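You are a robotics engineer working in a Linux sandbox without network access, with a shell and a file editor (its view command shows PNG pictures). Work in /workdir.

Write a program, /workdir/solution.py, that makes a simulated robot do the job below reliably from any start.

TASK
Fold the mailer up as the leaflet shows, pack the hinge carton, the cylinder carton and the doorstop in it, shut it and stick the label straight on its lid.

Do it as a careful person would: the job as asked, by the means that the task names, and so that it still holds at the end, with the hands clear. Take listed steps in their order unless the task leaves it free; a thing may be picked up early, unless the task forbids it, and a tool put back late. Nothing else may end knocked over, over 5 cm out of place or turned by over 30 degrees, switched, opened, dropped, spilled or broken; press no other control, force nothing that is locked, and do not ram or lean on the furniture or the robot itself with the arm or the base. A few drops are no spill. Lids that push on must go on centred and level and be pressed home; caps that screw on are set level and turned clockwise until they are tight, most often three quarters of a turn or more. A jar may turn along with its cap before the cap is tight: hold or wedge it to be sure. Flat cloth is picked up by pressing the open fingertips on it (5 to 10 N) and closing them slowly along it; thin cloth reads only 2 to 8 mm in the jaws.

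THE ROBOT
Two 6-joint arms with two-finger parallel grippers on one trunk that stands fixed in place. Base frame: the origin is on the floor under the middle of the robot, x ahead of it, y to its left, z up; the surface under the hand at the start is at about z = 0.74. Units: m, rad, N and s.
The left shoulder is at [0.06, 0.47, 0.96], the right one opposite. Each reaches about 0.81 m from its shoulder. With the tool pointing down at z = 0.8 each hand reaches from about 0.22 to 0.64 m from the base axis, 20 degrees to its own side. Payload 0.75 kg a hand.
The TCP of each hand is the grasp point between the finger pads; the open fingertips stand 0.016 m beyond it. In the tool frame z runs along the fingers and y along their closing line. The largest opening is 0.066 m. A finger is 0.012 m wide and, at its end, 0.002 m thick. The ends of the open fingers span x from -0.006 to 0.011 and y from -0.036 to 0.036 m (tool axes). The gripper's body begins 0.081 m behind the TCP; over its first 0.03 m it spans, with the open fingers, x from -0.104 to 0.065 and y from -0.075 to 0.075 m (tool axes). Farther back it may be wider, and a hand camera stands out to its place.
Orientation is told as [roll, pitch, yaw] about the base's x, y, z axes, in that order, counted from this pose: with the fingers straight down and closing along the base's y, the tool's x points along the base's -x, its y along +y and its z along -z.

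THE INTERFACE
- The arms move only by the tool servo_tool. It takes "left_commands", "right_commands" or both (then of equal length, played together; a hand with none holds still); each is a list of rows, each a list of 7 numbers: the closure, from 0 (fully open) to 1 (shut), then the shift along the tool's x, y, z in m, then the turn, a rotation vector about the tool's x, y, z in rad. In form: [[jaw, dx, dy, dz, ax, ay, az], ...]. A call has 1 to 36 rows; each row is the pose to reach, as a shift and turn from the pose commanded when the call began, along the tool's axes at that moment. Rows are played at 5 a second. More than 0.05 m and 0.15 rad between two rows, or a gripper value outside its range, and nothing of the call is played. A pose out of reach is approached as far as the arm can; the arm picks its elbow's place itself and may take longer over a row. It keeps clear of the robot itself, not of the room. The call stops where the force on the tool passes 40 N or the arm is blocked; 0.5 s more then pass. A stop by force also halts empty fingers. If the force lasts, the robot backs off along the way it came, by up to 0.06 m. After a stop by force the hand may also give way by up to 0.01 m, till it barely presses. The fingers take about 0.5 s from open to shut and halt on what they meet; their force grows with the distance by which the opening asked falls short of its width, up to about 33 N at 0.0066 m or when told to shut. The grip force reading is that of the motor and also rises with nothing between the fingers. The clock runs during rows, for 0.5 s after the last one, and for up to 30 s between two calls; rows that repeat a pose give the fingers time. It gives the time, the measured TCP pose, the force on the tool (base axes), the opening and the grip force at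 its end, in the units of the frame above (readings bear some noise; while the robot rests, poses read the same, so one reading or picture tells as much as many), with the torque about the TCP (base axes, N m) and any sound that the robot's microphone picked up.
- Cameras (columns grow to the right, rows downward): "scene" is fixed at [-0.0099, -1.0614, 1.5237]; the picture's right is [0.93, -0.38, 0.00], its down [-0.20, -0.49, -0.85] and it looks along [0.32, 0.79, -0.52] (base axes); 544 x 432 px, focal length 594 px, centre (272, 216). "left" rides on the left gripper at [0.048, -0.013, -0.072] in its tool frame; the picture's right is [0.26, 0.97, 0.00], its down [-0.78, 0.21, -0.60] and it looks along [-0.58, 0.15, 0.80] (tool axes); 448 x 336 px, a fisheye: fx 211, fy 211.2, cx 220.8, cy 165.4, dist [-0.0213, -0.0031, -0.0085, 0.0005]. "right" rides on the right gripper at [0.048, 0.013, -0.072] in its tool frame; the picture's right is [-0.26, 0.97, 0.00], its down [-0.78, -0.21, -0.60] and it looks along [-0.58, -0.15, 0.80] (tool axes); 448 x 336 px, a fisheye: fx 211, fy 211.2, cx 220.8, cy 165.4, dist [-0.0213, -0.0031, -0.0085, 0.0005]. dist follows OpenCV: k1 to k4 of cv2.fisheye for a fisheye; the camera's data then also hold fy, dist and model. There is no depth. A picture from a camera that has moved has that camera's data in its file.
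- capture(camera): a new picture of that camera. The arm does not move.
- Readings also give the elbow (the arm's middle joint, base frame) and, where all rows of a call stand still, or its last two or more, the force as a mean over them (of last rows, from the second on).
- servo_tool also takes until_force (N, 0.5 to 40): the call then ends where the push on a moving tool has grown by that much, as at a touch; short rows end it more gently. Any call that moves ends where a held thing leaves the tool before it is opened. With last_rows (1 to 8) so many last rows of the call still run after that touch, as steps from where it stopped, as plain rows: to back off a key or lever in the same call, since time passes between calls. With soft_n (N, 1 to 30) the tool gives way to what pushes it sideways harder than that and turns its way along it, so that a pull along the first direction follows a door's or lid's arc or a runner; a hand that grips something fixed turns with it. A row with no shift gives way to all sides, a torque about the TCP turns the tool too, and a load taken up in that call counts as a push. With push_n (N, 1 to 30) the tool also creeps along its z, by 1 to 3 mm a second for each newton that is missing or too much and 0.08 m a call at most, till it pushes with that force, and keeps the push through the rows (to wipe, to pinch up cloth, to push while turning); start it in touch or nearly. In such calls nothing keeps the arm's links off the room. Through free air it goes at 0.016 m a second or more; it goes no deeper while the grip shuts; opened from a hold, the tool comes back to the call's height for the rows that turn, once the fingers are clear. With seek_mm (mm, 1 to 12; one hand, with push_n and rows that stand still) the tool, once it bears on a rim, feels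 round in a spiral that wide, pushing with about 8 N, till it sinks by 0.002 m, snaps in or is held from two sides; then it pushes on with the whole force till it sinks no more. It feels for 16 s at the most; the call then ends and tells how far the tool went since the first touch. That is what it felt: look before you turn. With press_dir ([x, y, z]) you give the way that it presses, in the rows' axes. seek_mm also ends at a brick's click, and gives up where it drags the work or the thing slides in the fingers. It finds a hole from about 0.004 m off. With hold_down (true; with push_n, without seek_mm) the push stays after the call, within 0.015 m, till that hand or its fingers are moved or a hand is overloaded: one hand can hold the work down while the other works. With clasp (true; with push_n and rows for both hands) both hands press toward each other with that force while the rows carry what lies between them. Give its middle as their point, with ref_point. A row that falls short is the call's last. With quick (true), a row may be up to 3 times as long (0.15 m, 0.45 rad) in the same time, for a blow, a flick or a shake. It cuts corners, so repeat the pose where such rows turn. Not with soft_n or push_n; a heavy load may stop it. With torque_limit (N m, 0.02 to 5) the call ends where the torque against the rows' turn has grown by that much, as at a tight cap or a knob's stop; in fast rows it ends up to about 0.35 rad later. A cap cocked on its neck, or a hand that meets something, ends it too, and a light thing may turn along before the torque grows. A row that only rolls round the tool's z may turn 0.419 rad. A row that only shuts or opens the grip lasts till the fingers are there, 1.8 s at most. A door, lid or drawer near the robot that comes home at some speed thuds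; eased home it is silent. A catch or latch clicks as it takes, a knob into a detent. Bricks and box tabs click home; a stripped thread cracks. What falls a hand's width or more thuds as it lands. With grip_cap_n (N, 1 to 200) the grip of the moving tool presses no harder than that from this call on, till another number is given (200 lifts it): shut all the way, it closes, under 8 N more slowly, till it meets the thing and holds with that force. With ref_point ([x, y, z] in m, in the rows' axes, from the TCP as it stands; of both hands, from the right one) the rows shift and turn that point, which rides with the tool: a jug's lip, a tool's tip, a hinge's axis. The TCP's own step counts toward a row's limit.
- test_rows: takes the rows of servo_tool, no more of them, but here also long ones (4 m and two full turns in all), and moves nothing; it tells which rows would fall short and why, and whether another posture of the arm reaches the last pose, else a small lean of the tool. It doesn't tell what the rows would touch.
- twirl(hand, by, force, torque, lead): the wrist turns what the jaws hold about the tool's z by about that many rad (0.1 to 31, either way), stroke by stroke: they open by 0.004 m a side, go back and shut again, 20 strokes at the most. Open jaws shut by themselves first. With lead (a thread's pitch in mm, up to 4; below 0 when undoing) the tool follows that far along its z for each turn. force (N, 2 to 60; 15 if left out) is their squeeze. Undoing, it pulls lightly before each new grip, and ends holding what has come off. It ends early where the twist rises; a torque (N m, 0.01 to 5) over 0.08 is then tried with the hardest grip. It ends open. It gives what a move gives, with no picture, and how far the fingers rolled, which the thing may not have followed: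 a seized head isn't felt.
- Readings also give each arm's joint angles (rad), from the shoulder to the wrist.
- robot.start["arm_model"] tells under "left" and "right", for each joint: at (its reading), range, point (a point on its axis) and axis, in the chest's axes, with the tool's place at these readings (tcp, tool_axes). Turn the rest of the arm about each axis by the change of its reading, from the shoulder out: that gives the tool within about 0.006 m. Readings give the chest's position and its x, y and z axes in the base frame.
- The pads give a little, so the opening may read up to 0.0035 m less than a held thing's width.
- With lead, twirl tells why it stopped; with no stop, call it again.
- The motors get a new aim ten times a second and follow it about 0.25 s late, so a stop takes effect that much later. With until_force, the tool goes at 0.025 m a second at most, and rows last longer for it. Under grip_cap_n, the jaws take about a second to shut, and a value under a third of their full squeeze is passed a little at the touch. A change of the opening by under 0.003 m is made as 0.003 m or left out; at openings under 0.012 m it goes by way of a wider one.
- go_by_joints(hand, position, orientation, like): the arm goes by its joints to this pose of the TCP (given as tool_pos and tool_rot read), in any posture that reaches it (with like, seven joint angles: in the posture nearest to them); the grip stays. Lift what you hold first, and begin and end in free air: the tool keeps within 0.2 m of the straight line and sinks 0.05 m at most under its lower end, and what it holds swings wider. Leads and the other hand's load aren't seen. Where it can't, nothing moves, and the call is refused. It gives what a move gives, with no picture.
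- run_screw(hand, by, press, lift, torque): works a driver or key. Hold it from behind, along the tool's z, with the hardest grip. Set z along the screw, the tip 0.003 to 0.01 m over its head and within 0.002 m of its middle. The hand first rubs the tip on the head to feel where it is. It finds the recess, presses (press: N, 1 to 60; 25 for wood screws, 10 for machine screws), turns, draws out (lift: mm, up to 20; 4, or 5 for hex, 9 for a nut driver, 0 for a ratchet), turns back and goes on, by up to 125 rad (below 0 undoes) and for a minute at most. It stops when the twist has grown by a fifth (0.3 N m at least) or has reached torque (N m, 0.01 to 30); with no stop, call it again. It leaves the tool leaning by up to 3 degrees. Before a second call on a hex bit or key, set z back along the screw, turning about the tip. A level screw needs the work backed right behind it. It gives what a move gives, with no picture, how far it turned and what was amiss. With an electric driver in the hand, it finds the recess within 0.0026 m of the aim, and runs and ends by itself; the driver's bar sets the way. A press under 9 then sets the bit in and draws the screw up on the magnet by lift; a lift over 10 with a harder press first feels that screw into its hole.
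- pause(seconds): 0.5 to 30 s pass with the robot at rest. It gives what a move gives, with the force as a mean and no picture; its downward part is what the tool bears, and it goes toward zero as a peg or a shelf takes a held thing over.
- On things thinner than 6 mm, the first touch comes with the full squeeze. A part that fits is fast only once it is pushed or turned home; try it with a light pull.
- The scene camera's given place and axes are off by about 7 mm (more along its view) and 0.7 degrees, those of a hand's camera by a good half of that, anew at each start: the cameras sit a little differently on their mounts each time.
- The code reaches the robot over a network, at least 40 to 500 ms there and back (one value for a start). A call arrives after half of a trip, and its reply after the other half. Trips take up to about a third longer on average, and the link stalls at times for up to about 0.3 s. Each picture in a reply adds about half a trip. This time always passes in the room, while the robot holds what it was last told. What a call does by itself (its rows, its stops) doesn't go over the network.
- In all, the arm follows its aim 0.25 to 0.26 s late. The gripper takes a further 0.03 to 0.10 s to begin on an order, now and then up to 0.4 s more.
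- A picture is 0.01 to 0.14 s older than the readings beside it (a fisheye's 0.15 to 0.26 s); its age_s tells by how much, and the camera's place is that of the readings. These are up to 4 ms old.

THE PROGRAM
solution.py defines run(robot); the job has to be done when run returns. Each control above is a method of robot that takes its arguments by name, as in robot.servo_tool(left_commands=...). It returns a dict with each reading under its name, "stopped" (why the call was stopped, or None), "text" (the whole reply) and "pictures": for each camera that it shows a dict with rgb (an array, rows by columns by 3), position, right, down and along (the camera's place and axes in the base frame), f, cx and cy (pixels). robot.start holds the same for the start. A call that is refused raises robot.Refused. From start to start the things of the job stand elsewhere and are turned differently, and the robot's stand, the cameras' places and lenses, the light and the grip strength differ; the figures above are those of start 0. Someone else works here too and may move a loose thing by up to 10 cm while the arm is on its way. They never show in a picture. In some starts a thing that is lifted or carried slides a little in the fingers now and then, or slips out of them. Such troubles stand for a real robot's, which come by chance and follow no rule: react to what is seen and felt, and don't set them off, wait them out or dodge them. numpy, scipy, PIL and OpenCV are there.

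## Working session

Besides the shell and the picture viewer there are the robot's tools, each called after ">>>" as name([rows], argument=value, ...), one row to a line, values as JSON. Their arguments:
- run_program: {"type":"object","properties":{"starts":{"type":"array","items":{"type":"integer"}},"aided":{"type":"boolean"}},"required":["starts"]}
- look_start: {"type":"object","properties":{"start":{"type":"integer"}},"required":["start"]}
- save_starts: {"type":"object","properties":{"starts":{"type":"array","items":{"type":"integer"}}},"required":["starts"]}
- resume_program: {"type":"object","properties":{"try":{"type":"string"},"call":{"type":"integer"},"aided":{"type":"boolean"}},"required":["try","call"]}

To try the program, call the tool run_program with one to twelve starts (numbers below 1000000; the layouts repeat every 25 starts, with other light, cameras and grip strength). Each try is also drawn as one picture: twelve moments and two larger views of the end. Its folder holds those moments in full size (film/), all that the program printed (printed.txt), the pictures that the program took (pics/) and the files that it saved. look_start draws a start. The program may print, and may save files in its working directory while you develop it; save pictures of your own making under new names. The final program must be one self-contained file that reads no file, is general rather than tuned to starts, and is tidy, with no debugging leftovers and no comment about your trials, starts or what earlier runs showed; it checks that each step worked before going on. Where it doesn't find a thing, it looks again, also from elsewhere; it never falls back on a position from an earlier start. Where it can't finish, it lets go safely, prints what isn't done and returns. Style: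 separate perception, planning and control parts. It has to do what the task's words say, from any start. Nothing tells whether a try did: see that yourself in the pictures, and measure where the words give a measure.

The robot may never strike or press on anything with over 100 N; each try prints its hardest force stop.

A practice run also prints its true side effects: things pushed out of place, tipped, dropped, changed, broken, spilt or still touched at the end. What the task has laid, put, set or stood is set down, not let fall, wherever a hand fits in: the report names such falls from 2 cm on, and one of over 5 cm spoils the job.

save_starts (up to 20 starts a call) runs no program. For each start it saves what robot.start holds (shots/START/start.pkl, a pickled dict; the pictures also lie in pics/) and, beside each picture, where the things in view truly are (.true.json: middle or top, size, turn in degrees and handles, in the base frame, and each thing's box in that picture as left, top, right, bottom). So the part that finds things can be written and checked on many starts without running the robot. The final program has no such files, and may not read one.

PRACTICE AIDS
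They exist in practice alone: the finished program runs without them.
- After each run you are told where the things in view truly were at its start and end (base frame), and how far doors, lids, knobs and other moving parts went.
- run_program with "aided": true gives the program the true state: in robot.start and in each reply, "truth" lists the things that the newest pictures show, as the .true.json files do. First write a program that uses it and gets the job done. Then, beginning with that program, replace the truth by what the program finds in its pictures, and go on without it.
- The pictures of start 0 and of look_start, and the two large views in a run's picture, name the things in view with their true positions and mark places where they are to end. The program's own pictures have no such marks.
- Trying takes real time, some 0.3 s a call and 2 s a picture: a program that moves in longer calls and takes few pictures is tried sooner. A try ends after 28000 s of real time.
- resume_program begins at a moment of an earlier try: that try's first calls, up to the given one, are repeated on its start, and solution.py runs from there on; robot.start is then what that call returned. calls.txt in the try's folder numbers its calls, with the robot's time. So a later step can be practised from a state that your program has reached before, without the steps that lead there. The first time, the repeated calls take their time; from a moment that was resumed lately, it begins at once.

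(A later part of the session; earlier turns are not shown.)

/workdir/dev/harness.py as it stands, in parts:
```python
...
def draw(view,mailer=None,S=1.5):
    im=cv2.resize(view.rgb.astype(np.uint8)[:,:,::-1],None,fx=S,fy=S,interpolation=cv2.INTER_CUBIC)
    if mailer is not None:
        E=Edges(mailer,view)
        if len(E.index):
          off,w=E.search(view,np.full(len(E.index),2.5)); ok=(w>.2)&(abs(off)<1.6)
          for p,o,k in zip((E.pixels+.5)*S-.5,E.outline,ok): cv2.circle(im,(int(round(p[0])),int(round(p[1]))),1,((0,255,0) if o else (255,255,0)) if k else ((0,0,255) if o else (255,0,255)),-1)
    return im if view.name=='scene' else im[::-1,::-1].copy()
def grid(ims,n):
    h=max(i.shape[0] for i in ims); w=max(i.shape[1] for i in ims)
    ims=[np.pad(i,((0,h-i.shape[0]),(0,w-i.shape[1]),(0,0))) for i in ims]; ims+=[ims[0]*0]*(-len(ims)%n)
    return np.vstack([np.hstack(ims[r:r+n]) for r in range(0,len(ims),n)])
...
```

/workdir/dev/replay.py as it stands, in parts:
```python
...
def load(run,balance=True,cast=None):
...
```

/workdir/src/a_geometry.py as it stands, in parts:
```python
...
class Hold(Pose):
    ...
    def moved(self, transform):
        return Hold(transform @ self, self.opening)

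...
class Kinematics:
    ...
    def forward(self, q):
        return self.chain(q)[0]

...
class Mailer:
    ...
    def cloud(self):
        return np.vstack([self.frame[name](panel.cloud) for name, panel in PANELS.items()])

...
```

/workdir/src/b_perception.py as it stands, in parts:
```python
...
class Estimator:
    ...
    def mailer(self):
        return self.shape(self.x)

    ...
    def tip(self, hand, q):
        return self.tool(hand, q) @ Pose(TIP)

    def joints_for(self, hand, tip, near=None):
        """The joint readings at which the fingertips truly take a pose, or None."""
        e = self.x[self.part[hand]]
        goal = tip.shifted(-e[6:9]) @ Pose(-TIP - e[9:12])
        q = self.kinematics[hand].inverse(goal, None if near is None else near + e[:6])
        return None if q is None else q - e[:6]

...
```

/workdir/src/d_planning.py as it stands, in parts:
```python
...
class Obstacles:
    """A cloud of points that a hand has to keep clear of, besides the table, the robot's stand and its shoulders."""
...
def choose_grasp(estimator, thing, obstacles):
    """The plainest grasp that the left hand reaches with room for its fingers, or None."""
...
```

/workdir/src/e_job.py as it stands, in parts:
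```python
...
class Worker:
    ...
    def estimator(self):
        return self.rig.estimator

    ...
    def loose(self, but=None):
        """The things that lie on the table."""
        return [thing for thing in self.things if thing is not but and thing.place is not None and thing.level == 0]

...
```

```bash
cd /workdir && for s in 139 136 137; do echo; echo $s; sed -n '/== 7 roll/,/== 8/p' runs/095_start$s/log.txt | grep -v idle | cut -c1-200 | head -48; done
```

```text
139
== 7 roll the left side call 234 t=437 real 506
  [238] drag:382<prepare:366 lr 0.63 0.77 [328.   0. -21.] d[ 3. -1.  0.] f=52 b=43 LfE=87/82 LbE=85 RfE=89/85 RbE=85
    240 drag:387<prepare:366 lr at[ 33. 200.   3.] off[ 3. -0.  7.] o65.9 Fz12
    241 drag:388<prepare:366 lr at[-29. 272.   3.] off[ 6. -4.  5.] o65.9 Fz3
  [244] drag:393<prepare:366 lr 0.54 0.73 [347.  62.  -8.] d[ 2. -2.  1.] f=52 b=44/47 lid=-3 LfE=88? LbE=86/83 RfE=89/85 RbE=86
  [250] roll_left_side:563<attempt:191 lr 0.78 0.87 [347.  62.  -8.] d[ 2. -2.  1.] f=51 b=47 LfE=85/82 LbE=85 RfE=90/85 RbE=85
  [253] pinch_front:492<crease_left_side:535 r 0.86 [348.  62.  -8.] d[ 3. -2.  1.] f=51 b=47 LfE=85/82 LbE=85 RfE=90/85 RbE=85
    256 pinch_front:495<crease_left_side:535 r at[-59. -50.  41.] off[7. 2. 5.] o2.9 Fz5
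  [258] crease_left_side:537<roll_left_side:567 l 0.75 [351.  61.  -8.] d[ 2. -1.  1.] f=87 b=46 LfE=86/82 LbE=85 RfE=90/85 RbE=84
    261 crease_left_side:540<roll_left_side:567 r at[-60. -50.  42.] off[1. 2. 8.] o2.2 Fz12
  [270] crease_left_side:534<roll_left_side:567 lr 0.74 0.86 [355.  58.  -9.] d[ 2. -0. -0.] f=65 b=48 LfE=86/83 LbE=85 Lo=37 RfE=89/85 RbE=85
  [273] pinch_front:492<clamp_walls:549 l 0.84 [355.  57.  -9.] d[ 2. -1. -0.] f=65 b=48 LfE=86/83 LbE=85? Lo=38 RfE=89/85 RbE=85
  [275] stopped in row 5 (left hand): the held thing left the tool; the commanded pose is now the measured one
    276 pinch_front:494<clamp_walls:549 l at[-63.  52.  37.] off[-0.  0. -0.] o7.3 Fz-0
    278 pinch_front:495<clamp_walls:549 l at[-65.  51.  37.] off[ 1. -1.  1.] o2.1 Fz4
    279 clamp_walls:550<roll_left_side:574 l at[-64.  51.  37.] off[-2. -1.  2.] o2.1 Fz7
    281 clamp_walls:552<roll_left_side:574 r at[ -3. -68.  62.] off[ 7.  5. 12.] o57.7 Fz14
  [285] clamp_walls:556<roll_left_side:574 l 0.72 [354.  59.  -9.] d[ 2. -1. -0.] f=87 b=92 lid=-3 LfE=83? LbE=91? Lo=33? RfE=89 RbE=85/94!
    287 roll:518<roll_left_side:577 l at[ -7. 111. 106.] off[0. 1. 1.] o7.0 Fz2
    288 roll:520<roll_left_side:577 l at[-7. 86. 23.] off[ 0. -1.  3.] o34.0 Fz4
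    289 roll:522<roll_left_side:577 l at[-7. 97. 18.] off[ 0. -3.  1.] o8.3 Fz-4
    290 roll:525<roll_left_side:577 l at[-7. 97. 19.] off[ 0. -3.  2.] o8.8 Fz3
    291 roll:525<roll_left_side:577 l at[-5. 98. 21.] off[ 2. -2.  4.] o11.5 Fz10
    292 roll:525<roll_left_side:577 l at[-8. 96. 17.] off[-1. -4.  0.] o9.0 Fz-7
    293 roll:525<roll_left_side:577 l at[-6. 99. 21.] off[ 1. -1.  4.] o11.2 Fz10
    294 roll:525<roll_left_side:577 l at[-8. 97. 21.] off[-1. -3.  0.] o8.3 Fz-7
    295 roll:525<roll_left_side:577 l at[-9. 97. 17.] off[-2. -3. -0.] o10.1 Fz-4
    296 roll:525<roll_left_side:577 l at[ -7. 100.  16.] off[0. 0. 1.] o9.0 Fz6
    297 roll:525<roll_left_side:577 l at[ -4. 101.  23.] off[3. 1. 6.] o13.9 Fz10
    298 roll:525<roll_left_side:577 l at[-7. 99. 15.] off[-0. -1.  0.] o8.3 Fz-1
  [306] roll_left_side:573<attempt:191 lr 0.70 0.67 [351.  60.  -9.] d[ 1. -1.  0.] f=64 b=60 LfE=86/83 LbE=87/84 Lo=52 Ltop=40 Li=68 RfE=84/78 RbE=86
== 7 roll the left side AGAIN call 306 t=575 real 674
  [309] pinch_front:492<clamp_walls:549 l 0.71 [351.  59.  -9.] d[ 1. -2.  0.] f=65 b=60 LfE=85 LbE=87? Lo=52 Ltop=42/39 Li=68 RfE=84/78 RbE=86
    312 pinch_front:495<clamp_walls:549 l at[-62.  51.  38.] off[ 4. -1.  1.] o2.1 Fz6
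    313 clamp_walls:550<roll_left_side:574 l at[-62.  51.  38.] off[-1. -1.  3.] o2.1 Fz7
    315 clamp_walls:552<roll_left_side:574 r at[ -5. -69.  63.] off[ 4.  5. 13.] o57.5 Fz9
  [319] clamp_walls:556<roll_left_side:574 l 0.64 [352.  60.  -9.] d[ 2. -1. -0.] f=87 b=89/92 lid=3/-1 LfE=84? LbE=87? Lo=52? Ltop=41/38 Li=65/69 RfE=84/81 RbE=86/91
    321 roll:518<roll_left_side:577 l at[-6. 79. 50.] off[1. 1. 0.] o55.2 Fz1
    322 roll:520<roll_left_side:577 l at[-4. 84. 23.] off[ 3. -3.  3.] o35.6 Fz3
    323 roll:522<roll_left_side:577 l at[-9. 95. 17.] off[-2. -5. -0.] o8.5 Fz-0
    324 roll:525<roll_left_side:577 l at[-7. 95. 19.] off[ 0. -5.  2.] o9.0 Fz3
    325 roll:525<roll_left_side:577 l at[-4. 95. 23.] off[ 3. -4.  6.] o10.2 Fz10
    326 roll:525<roll_left_side:577 l at[-9. 95. 16.] off[-2. -5. -1.] o9.0 Fz-8
    327 roll:525<roll_left_side:577 l at[-5. 97. 23.] off[ 2. -3.  6.] o10.4 Fz10
    328 roll:525<roll_left_side:577 l at[-7. 96. 20.] off[ 0. -4. -1.] o8.3 Fz-7
    329 roll:525<roll_left_side:577 l at[-9. 96. 16.] off[-2. -4. -1.] o9.7 Fz-7
    330 roll:525<roll_left_side:577 l at[-7. 98. 17.] off[ 0. -2.  2.] o8.7 Fz5
    331 roll:525<roll_left_side:577 l at[-2. 99. 24.] off[ 5. -1.  6.] o13.0 Fz12

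136
== 7 roll the left side call 249 t=463 real 496
  [255] roll_left_side:563<attempt:191 lr 0.84 0.87 [366.  -6.  -1.] d[4. 1. 0.] f=52 b=45 LfE=85/80 LbE=84 RfE=89/85 RbE=84
  [258] pinch_front:492<crease_left_side:535 r 0.82 [366.  -5.  -1.] d[4. 2. 0.] f=52 b=45 LfE=85/80 LbE=84 RfE=89/85 RbE=84
    261 pinch_front:495<crease_left_side:535 r at[-65. -51.  37.] off[2. 1. 2.] o8.6 Fz3
Setback: the front wall is not between the fingers.
    262 let_go:85<recover:213 r at[-65. -51.  36.] off[1. 1. 0.] o24.7 Fz0
  [269] crease_left_side:534<roll_left_side:567 lr 0.81 0.88 [376.  -5.   0.] d[4. 2. 0.] f=67 b=46 lid=-2? LfE=84/80 LbE=84 RfE=89/85 RbE=84
== 7 roll the left side AGAIN call 269 t=498 real 526
  [275] roll_left_side:563<attempt:191 lr 0.84 0.86 [376.  -5.   0.] d[4. 2. 0.] f=67 b=46 lid=-2? LfE=85/80 LbE=84 RfE=89/85 RbE=87
  [278] pinch_front:492<crease_left_side:535 r 0.90 [376.  -5.   0.] d[4. 2. 0.] f=67 b=46 lid=-2? LfE=85/80 LbE=84 RfE=88/85 RbE=87
    281 pinch_front:495<crease_left_side:535 r at[-65. -52.  36.] off[1. 1. 0.] o2.2 Fz2
  [283] crease_left_side:537<roll_left_side:567 l 0.84 [372.  -3.   1.] d[3. 2. 1.] f=89 b=47 LfE=85/80 LbE=85/82 RfE=88/85 RbE=86
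    286 crease_left_side:540<roll_left_side:567 r at[-60. -51.  37.] off[1. 2. 3.] o2.2 Fz9
  [295] crease_left_side:534<roll_left_side:567 lr 0.86 0.86 [373.   0.   1.] d[3. 1. 0.] f=67 b=49 lid=-2? LfE=83 LbE=84 Lo=39/36 Ltop=0/6 RfE=88/85 RbE=85
  [298] pinch_front:492<clamp_walls:549 l 0.88 [373.   0.   1.] d[3. 1. 0.] f=67 b=49 lid=-2 LfE=83/81 LbE=84? Lo=40/36 Ltop=0/6 RfE=88/85 RbE=85
    301 pinch_front:495<clamp_walls:549 l at[-63.  51.  39.] off[ 3. -1.  3.] o2.9 Fz5
    302 clamp_walls:550<roll_left_side:574 l at[-60.  51.  39.] off[ 1. -1.  4.] o2.4 Fz6
    304 clamp_walls:552<roll_left_side:574 r at[ -1. -72.  64.] off[ 9.  2. 12.] o58.6 Fz8
  [308] clamp_walls:556<roll_left_side:574 l 0.79 [375.  -1.   1.] d[4. 1. 1.] f=87 b=90 lid=-2 LfE=82? LbE=88? Lo=31? Ltop=0/6 RfE=88/86 RbE=85
    310 roll:518<roll_left_side:577 l at[ -8. 112. 105.] off[-1.  2. -0.] o8.4 Fz2
    311 roll:520<roll_left_side:577 l at[-5. 83. 28.] off[ 2. -3.  8.] o36.7 Fz8
    312 roll:522<roll_left_side:577 l at[-8. 92. 22.] off[-1. -8.  5.] o19.2 Fz-3
    313 roll:525<roll_left_side:577 l at[-8. 94. 24.] off[-1. -6.  7.] o18.0 Fz8
    314 roll:525<roll_left_side:577 l at[-5. 98. 24.] off[ 2. -2.  7.] o12.2 Fz10
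    315 roll:525<roll_left_side:577 l at[-6. 95. 22.] off[ 1. -5.  5.] o9.4 Fz-2
  [316] heard: click, click
    316 roll:525<roll_left_side:577 l at[-6. 98. 23.] off[ 1. -2.  6.] o11.8 Fz6
  [324] roll_left_side:573<attempt:191 lr 0.74 0.74 [374.  -3.   1.] d[3. 1. 1.] RfE=88 RbE=85
== 8 roll the right side call 324 t=610 real 653

137
== 7 roll the left side call 235 t=514 real 543
  [239] drag:382<prepare:366 lr 0.73 0.77 [370.  40.  -2.] d[-1.  3. -0.] f=51 b=47 lid=-2? LfE=85/82 LbE=86 RfE=90/87 RbE=88
    241 drag:387<prepare:366 lr at[ 30. 201.   3.] off[0. 1. 5.] o65.9 Fz17
    242 drag:388<prepare:366 lr at[ 16. 158.   4.] off[8. 6. 7.] o64.8 Fz12
  [245] drag:393<prepare:366 lr 0.67 0.68 [361.  -2.  -1.] d[-1.  2.  0.] f=51 b=48 lid=-3 LfE=85/82 LbE=86 RfE=91? RbE=88
  [251] roll_left_side:563<attempt:191 lr 0.84 0.86 [360.  -2.  -1.] d[-2.  2.  0.] f=51 b=50 lid=-3 LfE=85/82 LbE=86 RfE=90/87 RbE=88
  [254] pinch_front:492<crease_left_side:535 r 0.88 [361.  -1.  -1.] d[-1.  3.  0.] f=51 b=50 lid=-3? LfE=85/82 LbE=86 RfE=90/87 RbE=88
  [256] stopped in row 5 (right hand): the held thing left the tool; the commanded pose is now the measured one
    257 pinch_front:494<crease_left_side:535 r at[-62. -51.  40.] off[0. 0. 0.] o11.5 Fz-1
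    259 pinch_front:495<crease_left_side:535 r at[-62. -50.  39.] off[4. 1. 3.] o6.8 Fz10
Setback: the front wall is not between the fingers.
    260 let_go:85<recover:213 r at[-57. -50.  41.] off[9. 2. 5.] o22.7 Fz-0
  [267] crease_left_side:534<roll_left_side:567 lr 0.79 0.86 [370.  -2.   0.] d[-2.  3.  0.] f=66 b=51 lid=-3? LfE=85/82 LbE=86 RfE=90/87 RbE=85
== 7 roll the left side AGAIN call 267 t=572 real 598
  [273] roll_left_side:563<attempt:191 lr 0.79 0.89 [370.  -3.   0.] d[-2.  2.  0.] f=66 b=51 lid=-3? LfE=85/82 LbE=86 RfE=90/87 RbE=88
  [276] pinch_front:492<crease_left_side:535 r 0.87 [370.  -2.   0.] d[-2.  3.  0.] f=66 b=51 lid=-3? LfE=85/82 LbE=86 RfE=90/87 RbE=88
    279 pinch_front:495<crease_left_side:535 r at[-65. -53.  36.] off[ 1. -1. -0.] o2.2 Fz2
  [281] crease_left_side:537<roll_left_side:567 l 0.85 [364.  -1.   0.] d[-3.  3. -1.] f=89 b=51 lid=-3? LfE=85/82 LbE=87/84 RfE=90/87 RbE=87
    284 crease_left_side:540<roll_left_side:567 r at[-61. -51.  36.] off[1. 1. 2.] o2.2 Fz11
  [293] crease_left_side:534<roll_left_side:567 lr 0.80 0.88 [364.  -0.   1.] d[-2.  2. -0.] f=66 b=52 lid=-3? LfE=85/82 LbE=86 Lo=39 RfE=90/87 RbE=86
  [296] pinch_front:492<clamp_walls:549 l 0.90 [364.  -1.   1.] d[-2.  1. -0.] f=66 b=52 lid=-3/-1 LfE=85/82 LbE=86? Lo=40 RfE=90/87 RbE=86
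    299 pinch_front:495<clamp_walls:549 l at[-64.  50.  36.] off[ 2. -2.  0.] o2.2 Fz1
    300 clamp_walls:550<roll_left_side:574 l at[-63.  51.  35.] off[-2. -1.  1.] o2.2 Fz4
    302 clamp_walls:552<roll_left_side:574 r at[ -2. -71.  63.] off[ 7.  3. 12.] o57.2 Fz11
  [306] clamp_walls:556<roll_left_side:574 l 0.72 [361.  -1.   0.] d[-4.  2. -1.] f=86 b=91 lid=-3/-1 LfE=84? LbE=89? Lo=34? RfE=90 RbE=86/95!
    308 roll:518<roll_left_side:577 l at[ -7. 110. 108.] off[0. 0. 2.] o7.2 Fz1
    309 roll:520<roll_left_side:577 l at[-4. 84. 28.] off[ 3. -3.  8.] o34.9 Fz8
    310 roll:522<roll_left_side:577 l at[-5. 92. 25.] off[ 2. -8.  8.] o20.5 Fz-3
    311 roll:525<roll_left_side:577 l at[-6. 91. 26.] off[ 1. -8.  9.] o20.9 Fz8
    312 roll:525<roll_left_side:577 l at[-5. 94. 25.] off[ 2. -5.  8.] o20.5 Fz8
    313 roll:525<roll_left_side:577 l at[-4. 95. 24.] off[ 3. -5.  7.] o9.4 Fz-3
  [314] heard: click, click
    314 roll:525<roll_left_side:577 l at[-4. 98. 24.] off[ 3. -2.  7.] o11.9 Fz7
  [322] roll_left_side:573<attempt:191 lr 0.80 0.77 [363.  -3.   1.] d[-1.  2. -0.] lid=-2 RfE=89 RbE=89
== 8 roll the right side call 322 t=702 real 739
```

View /workdir/runs/095_start128/film.png

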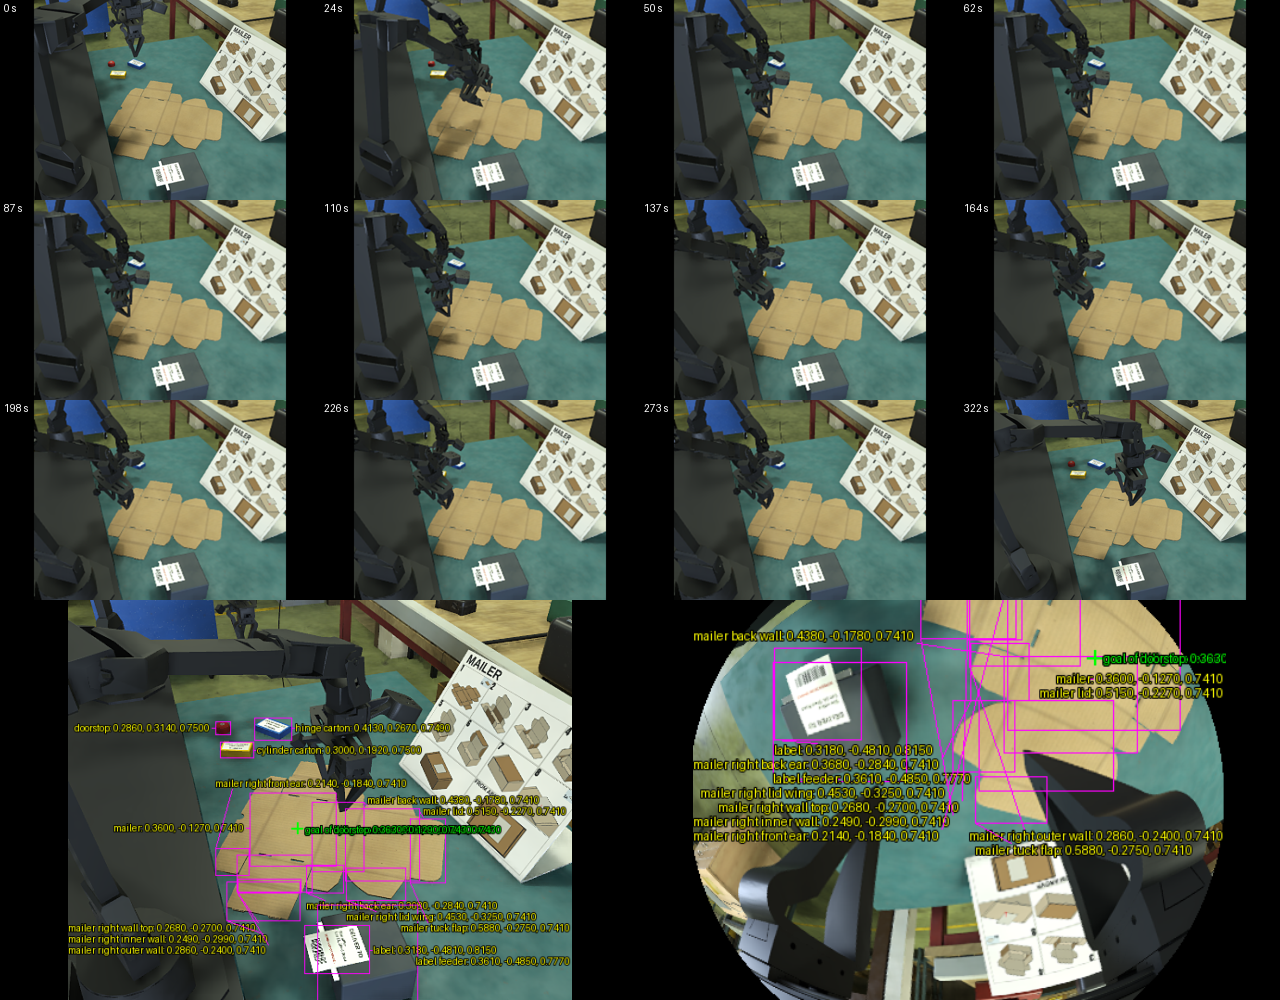

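```bash
cd /workdir && cat src/c_control.py
```

```text
# ======================================================================================
# Control
# ======================================================================================

OPEN, SHUT = 0.0, 1.0
SLIPPED, CRAMPED = "left the tool", "robot's body"      # in the reason for a stop


def closure(opening):
    return float(np.clip(1 - opening / MAX_OPENING, 0, 1))


def resample(start, waypoints, speed, spin):
    """Holds a row apart along waypoints, at `speed` m/s and `spin` rad/s at most."""
    holds = [start] + list(waypoints)
    seconds = [max(*np.divide(a.gap(b), (speed, spin)), abs(a.opening - b.opening) / speed) + 1e-6
               for a, b in zip(holds[:-1], holds[1:])]
    clock = np.r_[0, np.cumsum(seconds)]
    rows = []
    for t in np.linspace(0, clock[-1], int(np.ceil(clock[-1] * 5)) + 1)[1:]:
        k = min(np.searchsorted(clock, t) - 1, len(seconds) - 1)
        rows.append(holds[k].toward(holds[k + 1], (t - clock[k]) / seconds[k]))
    return rows


class Arm:
    """One arm's readings and commands. Its joints trail their commands by sag and friction,
    so each command leads the aim by the `lag` expected for the way the joint is moving."""

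    FRICTION = np.array([2.5, 6.0, 6.7, 1.5, 3.5, 3.0]) * 1e-3

    def __init__(self, hand, kinematics):
        self.hand, self.kinematics = hand, kinematics
        self.q = self.aim = kinematics.home
        self.trim = np.zeros(6)
        self.lag = self.band(self.q)[0] * 0.7
        self.command = kinematics.forward(self.aim + self.lag)
        self.jaw, self.opening, self.force, self.touching = OPEN, MAX_OPENING, np.zeros(3), False

    def read(self, reply):
        self.q = np.array(reply[f"{self.hand}_joint angles"])[Kinematics.JOINTS]
        self.opening = reply[f"{self.hand}_opening"]
        self.force = np.array(reply[f"{self.hand}_force"])

    def band(self, q):
        """The middle and the half width of the lag of each joint."""
        pose, points, _ = self.kinematics.chain(q)
        lever = np.linalg.norm((0.55 * pose.p + 0.45 * points[4] - points[1])[:2])
        shoulder = np.eye(6)[1] * lever
        return -0.046 * shoulder, self.FRICTION + 0.025 * shoulder

    def start_from_reading(self):
        """Outside contact, take the arm to be where it reads."""
        if not self.touching:
            self.aim, self.lag = self.q, self.aim + self.lag - self.q

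    def slackened(self):
        """The robot has dropped its command for one that keeps the arm where it is."""
        self.command = self.kinematics.forward(self.q + self.band(self.q)[0])

    def stopped(self):
        self.aim, self.lag = self.q, self.band(self.q)[0]
        self.slackened()

    def arrived(self):
        """Learn from where a free move ended. A wide miss means that the command is not the one in mind."""
        if self.kinematics.forward(self.aim).gap(self.kinematics.forward(self.q))[0] > 9 * MM:
            self.aim, self.command = self.q, self.kinematics.forward(self.q + self.lag)
        self.trim = self.trim + 0.25 * (self.aim - self.q).clip(-0.01, 0.01)

    def lead(self, aim):
        """Advance the aim by one row; return the pose to command for it."""
        middle, half = self.band(aim)
        step = aim - self.aim
        settled = 1 - np.exp(-np.abs(step) / 0.004)
        self.lag = self.lag + (middle + self.trim + np.sign(step) * half - self.lag) * settled
        self.aim = aim
        return self.kinematics.forward(aim + self.lag)


class Rig:
    """The robot, moved in terms of where its fingertips truly are."""

    ROWS = 36

    def __init__(self, robot):
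        self.robot = robot
        chest = np.array(robot.start["chest position"]).round(3)
        self.arms = {hand: Arm(hand, Kinematics(robot.start["arm_model"][hand], chest)) for hand in HANDS}
        self.gains = {name: colour_gains(data["rgb"]) for name, data in robot.start["pictures"].items()}
        self.estimator, self.heard = None, ""
        self.reset_calibration()
        self._read(robot.start)

    def reset_calibration(self):
        self.estimator = Estimator({hand: arm.kinematics for hand, arm in self.arms.items()})

    def _read(self, reply):
        for arm in self.arms.values():
            arm.read(reply)
        self.heard += " ".join(line for line in reply["text"].splitlines() if "sound" in line or "heard" in line)

    def tip(self, hand):
        return Hold(self.estimator.tip(hand, self.arms[hand].q), self.arms[hand].opening)

    def aim(self, hand):
        return Hold(self.estimator.tip(hand, self.arms[hand].aim), (1 - self.arms[hand].jaw) * MAX_OPENING)

    def pressing(self, hand, hold, newtons):
        """The hold to aim at so that fingertips which touch at `hold` press down with a force."""
        lever = np.linalg.norm((hold.p - self.arms[hand].kinematics.points[1])[:2])
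        return hold.shifted(-EZ * newtons * lever ** 2 / 0.32 * MM)

    def felt(self, hand, height):
        """Take note that the fingertips rest on something at a known height."""
        hold = self.tip(hand)
        lowest = hold(np.vstack(gripper_parts(hold.opening)))[:, 2].min()
        self.estimator.raise_arm(hand, np.clip(height - lowest, -4 * MM, 4 * MM))

    def view(self, name, data):
        view = View(name, data, {hand: arm.q for hand, arm in self.arms.items()},
                    {hand: arm.opening for hand, arm in self.arms.items()}, self.gains[name])
        self.estimator.place(view)
        return view

    def look(self, name):
        return self.view(name, self.robot.capture(camera=name)["pictures"][name])

    def wait(self, seconds=0.5):
        self._read(self.robot.pause(seconds=seconds))

    def joint_path(self, hand, poses, q=None):
        """Joint readings along a path, or None if the arm cannot follow it smoothly."""
        q, path = self.arms[hand].aim if q is None else q, []
        for pose in poses:
            q = self.estimator.joints_for(hand, pose, q)
            if q is None or q[2] < 0.25:
                return None
            path.append(q)
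        return path

    def play(self, tracks, rest=0, carrying=False, **options):
        """Play one hold a row for each hand in `tracks`, then `rest` still rows.
        Return why the robot stopped early, or None."""
        count = max(len(track) for track in tracks.values()) + rest
        plans = {}
        for hand, track in tracks.items():
            path = self.joint_path(hand, track)
            if path is None:
                raise Setback(f"the {hand} arm cannot reach {np.round(track[-1].p, 3)}")
            plan = [(q, closure(hold.opening)) for q, hold in zip(path, track)]
            plans[hand] = plan + plan[-1:] * (count - len(plan))
        steps = [{hand: (self.arms[hand].lead(plan[k][0]), plan[k][1]) for hand, plan in plans.items()}
                 for k in range(count)]
        ends = {hand: (self.arms[hand].aim, self.arms[hand].lag) for hand in plans}
        while steps:
            steps = self._spread(steps)
            stop = self._send(steps[:self.ROWS], options)
            if stop and (carrying or SLIPPED not in stop):
                return stop
            row = re.search(r"row (\d+)", stop or "")
            steps = steps[int(row.group(1)) if row else self.ROWS:] or steps[-1:] * bool(stop)
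        for hand, end in ends.items():
            arm = self.arms[hand]
            arm.aim, arm.lag = end
            if not arm.touching and count > 3:
                arm.arrived()
        return None

    def _spread(self, goals):
        """Steps through some goals, from the poses now commanded, none longer than a row may be."""
        steps = []
        for goal in goals:
            last = {hand: steps[-1][hand][0] if steps else self.arms[hand].command for hand in goal}
            gaps = np.array([last[hand].gap(pose) for hand, (pose, _) in goal.items()])
            pieces = int((gaps / (0.048, 0.145)).max()) + 1
            steps += [{hand: (last[hand].toward(pose, (k + 1) / pieces), jaw) for hand, (pose, jaw) in goal.items()}
                      for k in range(pieces)]
        return steps

    def _call(self, steps, options):
        commands = {}
        for hand in steps[0]:
            moves = [(self.arms[hand].command.inverse() @ step[hand][0], step[hand][1]) for step in steps]
            commands[f"{hand}_commands"] = [[float(jaw), *move.p.tolist(), *rotvec(move.R).tolist()]
                                            for move, jaw in moves]
        try:
            reply = self.robot.servo_tool(**commands, **options)
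        except self.robot.Refused as refusal:
            for hand in steps[0]:
                self.arms[hand].aim = self.arms[hand].q
            raise Setback(f"a move was refused: {refusal}") from None
        for hand, (pose, jaw) in steps[-1].items():
            self.arms[hand].command, self.arms[hand].jaw = pose, jaw
        self._read(reply)
        return reply

    def _send(self, steps, options):
        """Make one call. A stop slackens the idle hand too, which then has to bear down again."""
        reply = self._call(steps, options)
        stop = reply["stopped"] or next((line for line in reply["text"].splitlines() if "out of reach" in line), None)
        for arm in self.arms.values():
            if arm.hand in steps[0]:
                if stop:
                    arm.stopped()
            elif reply["stopped"]:
                self._restore(arm)
        return stop

    def _restore(self, arm):
        wanted = arm.command
        for _ in range(3):
            arm.slackened()
            steps = [{arm.hand: (arm.command.toward(wanted, share), arm.jaw)} for share in (0.5, 1)]
            if not self._call(self._spread(steps), {})["stopped"]:
                return
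        arm.stopped()

    def move(self, paths, speed=0.14, touching=False, rest=0, spin=0.55, **options):
        """Move hands through waypoints. `touching` tells that they end up pressing on something."""
        tracks = {}
        for hand, waypoints in paths.items():
            self.arms[hand].start_from_reading()
            self.arms[hand].touching = touching
            tracks[hand] = resample(self.aim(hand), waypoints, speed, spin)
        return self.play(tracks, rest, **options)

    def follow(self, hand, route, opening, **options):
        """Take a free hand along a route given as joint readings, and set its opening on the way."""
        arm, path = self.arms[hand], []
        arm.touching = False
        arm.start_from_reading()
        for a, b in zip(route[:-1], route[1:]):
            gap = self.estimator.tip(hand, a).gap(self.estimator.tip(hand, b))
            count = int(max(np.abs(b - a).max() / 0.135, *np.divide(gap, (0.036, 0.135)))) + 1
            path += [*np.linspace(a, b, count + 1)[1:], b]
        openings = np.interp(np.linspace(0, 1, len(path)), (0.25, 0.6), (self.aim(hand).opening, opening))
        return self.play({hand: [Hold(self.estimator.tip(hand, q), o) for q, o in zip(path, openings)]}, **options)

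    def settle(self, hand, goal, within=1.2 * MM):
        """Bring a free hand exactly to a pose."""
        for _ in range(3):
            if self.tip(hand).gap(goal)[0] < within:
                break
            self.move({hand: [goal]}, 0.05, rest=1)

    def grip(self, hand, jaw, **options):
        """Open or shut a hand where it is."""
        self._send([{hand: (self.arms[hand].command, jaw)}] * 3, options)
        return self.arms[hand].opening
```

```bash
cd /tmp && cat > /tmp/t.py <<'E'
import sys; sys.path.insert(0,'/workdir/dev')
from job import *
job,n=pickle.load(open('/workdir/runs/095_start128/ck_1.pkl','rb'))
th=job.things[1]
ob=Obstacles([*job.fixed,*map(thing_cloud,job.loose(th)),job.mailer.cloud()])
g,p=choose_grasp(job.estimator,th,ob)
there=g.moved(th.pose); print(there.p*1e3,there.R*100,p)
q=job.estimator.joints_for('left',there); print(q*57.3)
print('nominal',job.rig.arms['left'].kinematics.forward(q).p*1e3, 'tip',job.estimator.tip('left',q).p*1e3)
for nn in (24,32):
    views,s,place=pickle.load(open(f'/workdir/runs/095_start128/fit_{nn:04d}.pkl','rb'))
    print(views[0].joints['left']*57.3)
ims=[draw(pickle.load(open(f'/workdir/runs/095_start128/fit_{nn:04d}.pkl','rb'))[0][0],None,1.4) for nn in (24,32)]
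ims+=[cv2.resize(cv2.imread(f'/workdir/runs/095_start128/film/{f}'),(627,470)) for f in ('02_50s.png','05_110s.png')]
cv2.imwrite('/tmp/o.png',grid(ims,2))
E
python /tmp/t.py; sed -n '/^class Estimator/,$p' /workdir/src/b_perception.py | head -120
```

```text
[305.5 189.  744.7] [[-90.5  40.5 -12.7]
 [ 40.1  91.4   5.6]
 [ 13.9   0.  -99. ]] 8
[ 45.4  33.2 107.3   8.3  47.9  20.6]
nominal [309.7 186.6 750.6] tip [305.4 189.  744.7]
[ 45.4  23.5 106.8   7.5  57.8  21.9]
[ 45.6  22.9 107.4   7.7  57.6  22.5]
class Estimator:
    """A Kalman filter over the mailer's shape and the errors of the arms' and cameras' readings."""

    SHAPE = 3 + len(HINGES)
    ARM_SPREAD = np.r_[np.array([1, 0.8, 0.8, 2.5, 2.5, 2.5]) * DEG,       # joint offsets
                       np.array([2, 2, 5]) * MM,                            # the arm's foot
                       np.array([1, 1, 3]) * MM,                            # the gripper on the wrist
                       np.full(3, 3 * MM), np.full(3, 0.35 * DEG)]          # the camera on the gripper
    SCENE_SPREAD = np.r_[np.full(3, 8 * MM), np.full(3, 0.7 * DEG)]
    JITTER = np.r_[np.full(3, 0.8 * MM), np.full(3, 0.2 * DEG)]
    # Silhouettes of the open fingers as (x, z) in mm from the TCP: the camera's side, the far side.
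    FINGERS = ([(28, -34), (10, 15.7), (0, 15.9), (-1.9, -39.7)],
               [(21.7, -22.4), (9.6, 16), (0.2, 16), (-9, -22)])

    def __init__(self, kinematics):
        self.kinematics = kinematics
        n, m = self.SHAPE, len(self.ARM_SPREAD)
        self.part = {"left": slice(n, n + m), "right": slice(n + m, n + 2 * m),
                     "scene": slice(n + 2 * m, n + 2 * m + 6)}
        spread = np.r_[0.03, 0.03, 0.1, np.full(len(HINGES), 1e-3),
                       self.ARM_SPREAD, self.ARM_SPREAD, self.SCENE_SPREAD]
        self.x, self.P = np.zeros(len(spread)), np.diag(spread ** 2)

    @staticmethod
    def shape(x):
        return Mailer(x[:3], zip(HINGES, x[3:]))

    @property
    def mailer(self):
        return self.shape(self.x)

    def _index(self, name):
        return 3 + HINGES.index(name)

    def doubt(self, name):
        """The standard deviation of a crease's angle, in degrees."""
        k = self._index(name)
        return np.sqrt(self.P[k, k]) / DEG

    def _reset(self, k, value, spread):
        self.P[k, :] = self.P[:, k] = 0
        self.x[k], self.P[k, k] = value, spread ** 2

    def expect(self, angles, spread):
        """Take creases to be at about these angles, give or take `spread` (degrees)."""
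        for name, angle in angles.items():
            self._reset(self._index(name), angle * DEG, spread * DEG)

    def expect_place(self, place, shift, spin):
        for k, spread in enumerate((shift, shift, spin)):
            self._reset(k, place[k], spread)

    def loosen(self, shift=0.0, spin=0.0, creases=None):
        """Allow for the mailer having slid, and for creases having moved (by degrees)."""
        self.P[[0, 1, 2], [0, 1, 2]] += np.array([shift, shift, spin]) ** 2
        for name, spread in (creases or {}).items():
            self.P[self._index(name), self._index(name)] += (spread * DEG) ** 2

    def fix_calibration(self):
        self.P[self.SHAPE:, :] = self.P[:, self.SHAPE:] = 0

    def raise_arm(self, hand, by):
        """Correct the height of a hand's fingertips, leaving its camera where it was."""
        e = self.x[self.part[hand]]
        e[11] -= by
        e[14] += by

    def tool(self, hand, q):
        """Where the TCP truly is at these joint readings."""
        e = self.x[self.part[hand]]
        return self.kinematics[hand].forward(q + e[:6]).shifted(e[6:9]) @ Pose(e[9:12])

    def tip(self, hand, q):
        return self.tool(hand, q) @ Pose(TIP)

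    def joints_for(self, hand, tip, near=None):
        """The joint readings at which the fingertips truly take a pose, or None."""
        e = self.x[self.part[hand]]
        goal = tip.shifted(-e[6:9]) @ Pose(-TIP - e[9:12])
        q = self.kinematics[hand].inverse(goal, None if near is None else near + e[:6])
        return None if q is None else q - e[:6]

    def postures(self, hand, p, R):
        """As joints_for, for arrays of fingertip poses, whether in reach or not."""
        e = self.x[self.part[hand]]
        return self.kinematics[hand].postures(p - e[6:9] - R @ (TIP + e[9:12]), R) - e[:6]

    def _mount(self, view):
        """A hand camera's pose on its gripper."""
        e = self.x[self.part[view.name]]
        told = self.kinematics[view.name].forward(view.joints[view.name]).inverse() @ view.told
        return Pose(told.p + e[12:15], turn(e[15:18]) @ told.R)

    def place(self, view):
        """Set a view's camera pose; return how that pose depends on the state."""
        part = self.part[view.name]
        e, slopes = self.x[part], np.zeros((6, len(self.x)))
        if view.name == "scene":
            view.pose = Pose(view.told.p + e[:3], turn(e[3:]) @ view.told.R)
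            slopes[:, part] = np.eye(6)
        else:
            q = view.joints[view.name]
            tool = self.tool(view.name, q)
            view.pose = tool @ self._mount(view)
            joints = self.kinematics[view.name].jacobian(q + e[:6], view.pose.p - e[6:9])
            both = np.kron(np.eye(2), tool.R)
            slopes[:, part] = np.hstack([joints, np.eye(6)[:, :3], both[:, :3], both])
        view.hide_grippers({hand: self.tip(hand, view.joints[hand]) for hand in HANDS})
        return slopes

    def fit_fingers(self, views):
        """Find how a hand camera sits on its mount, from its pictures of the open fingers."""
        view = views[0]
        image = gaussian_filter(np.max([v.rgb.max(2) for v in views], 0).clip(0, 130), 0.6)
        shifts = np.mgrid[-22:22.1:0.5, -22:22.1:0.5].reshape(2, -1).T
        for outline, side in zip(self.FINGERS, (-SIDE[view.name], SIDE[view.name])):
            mount = self._mount(view)
            corners = np.array([(x, side * 32.7, z) for x, z in outline]) * MM
            pixels = view.lens.project(mount.inverse()(corners))
            points, normals = [], []
```

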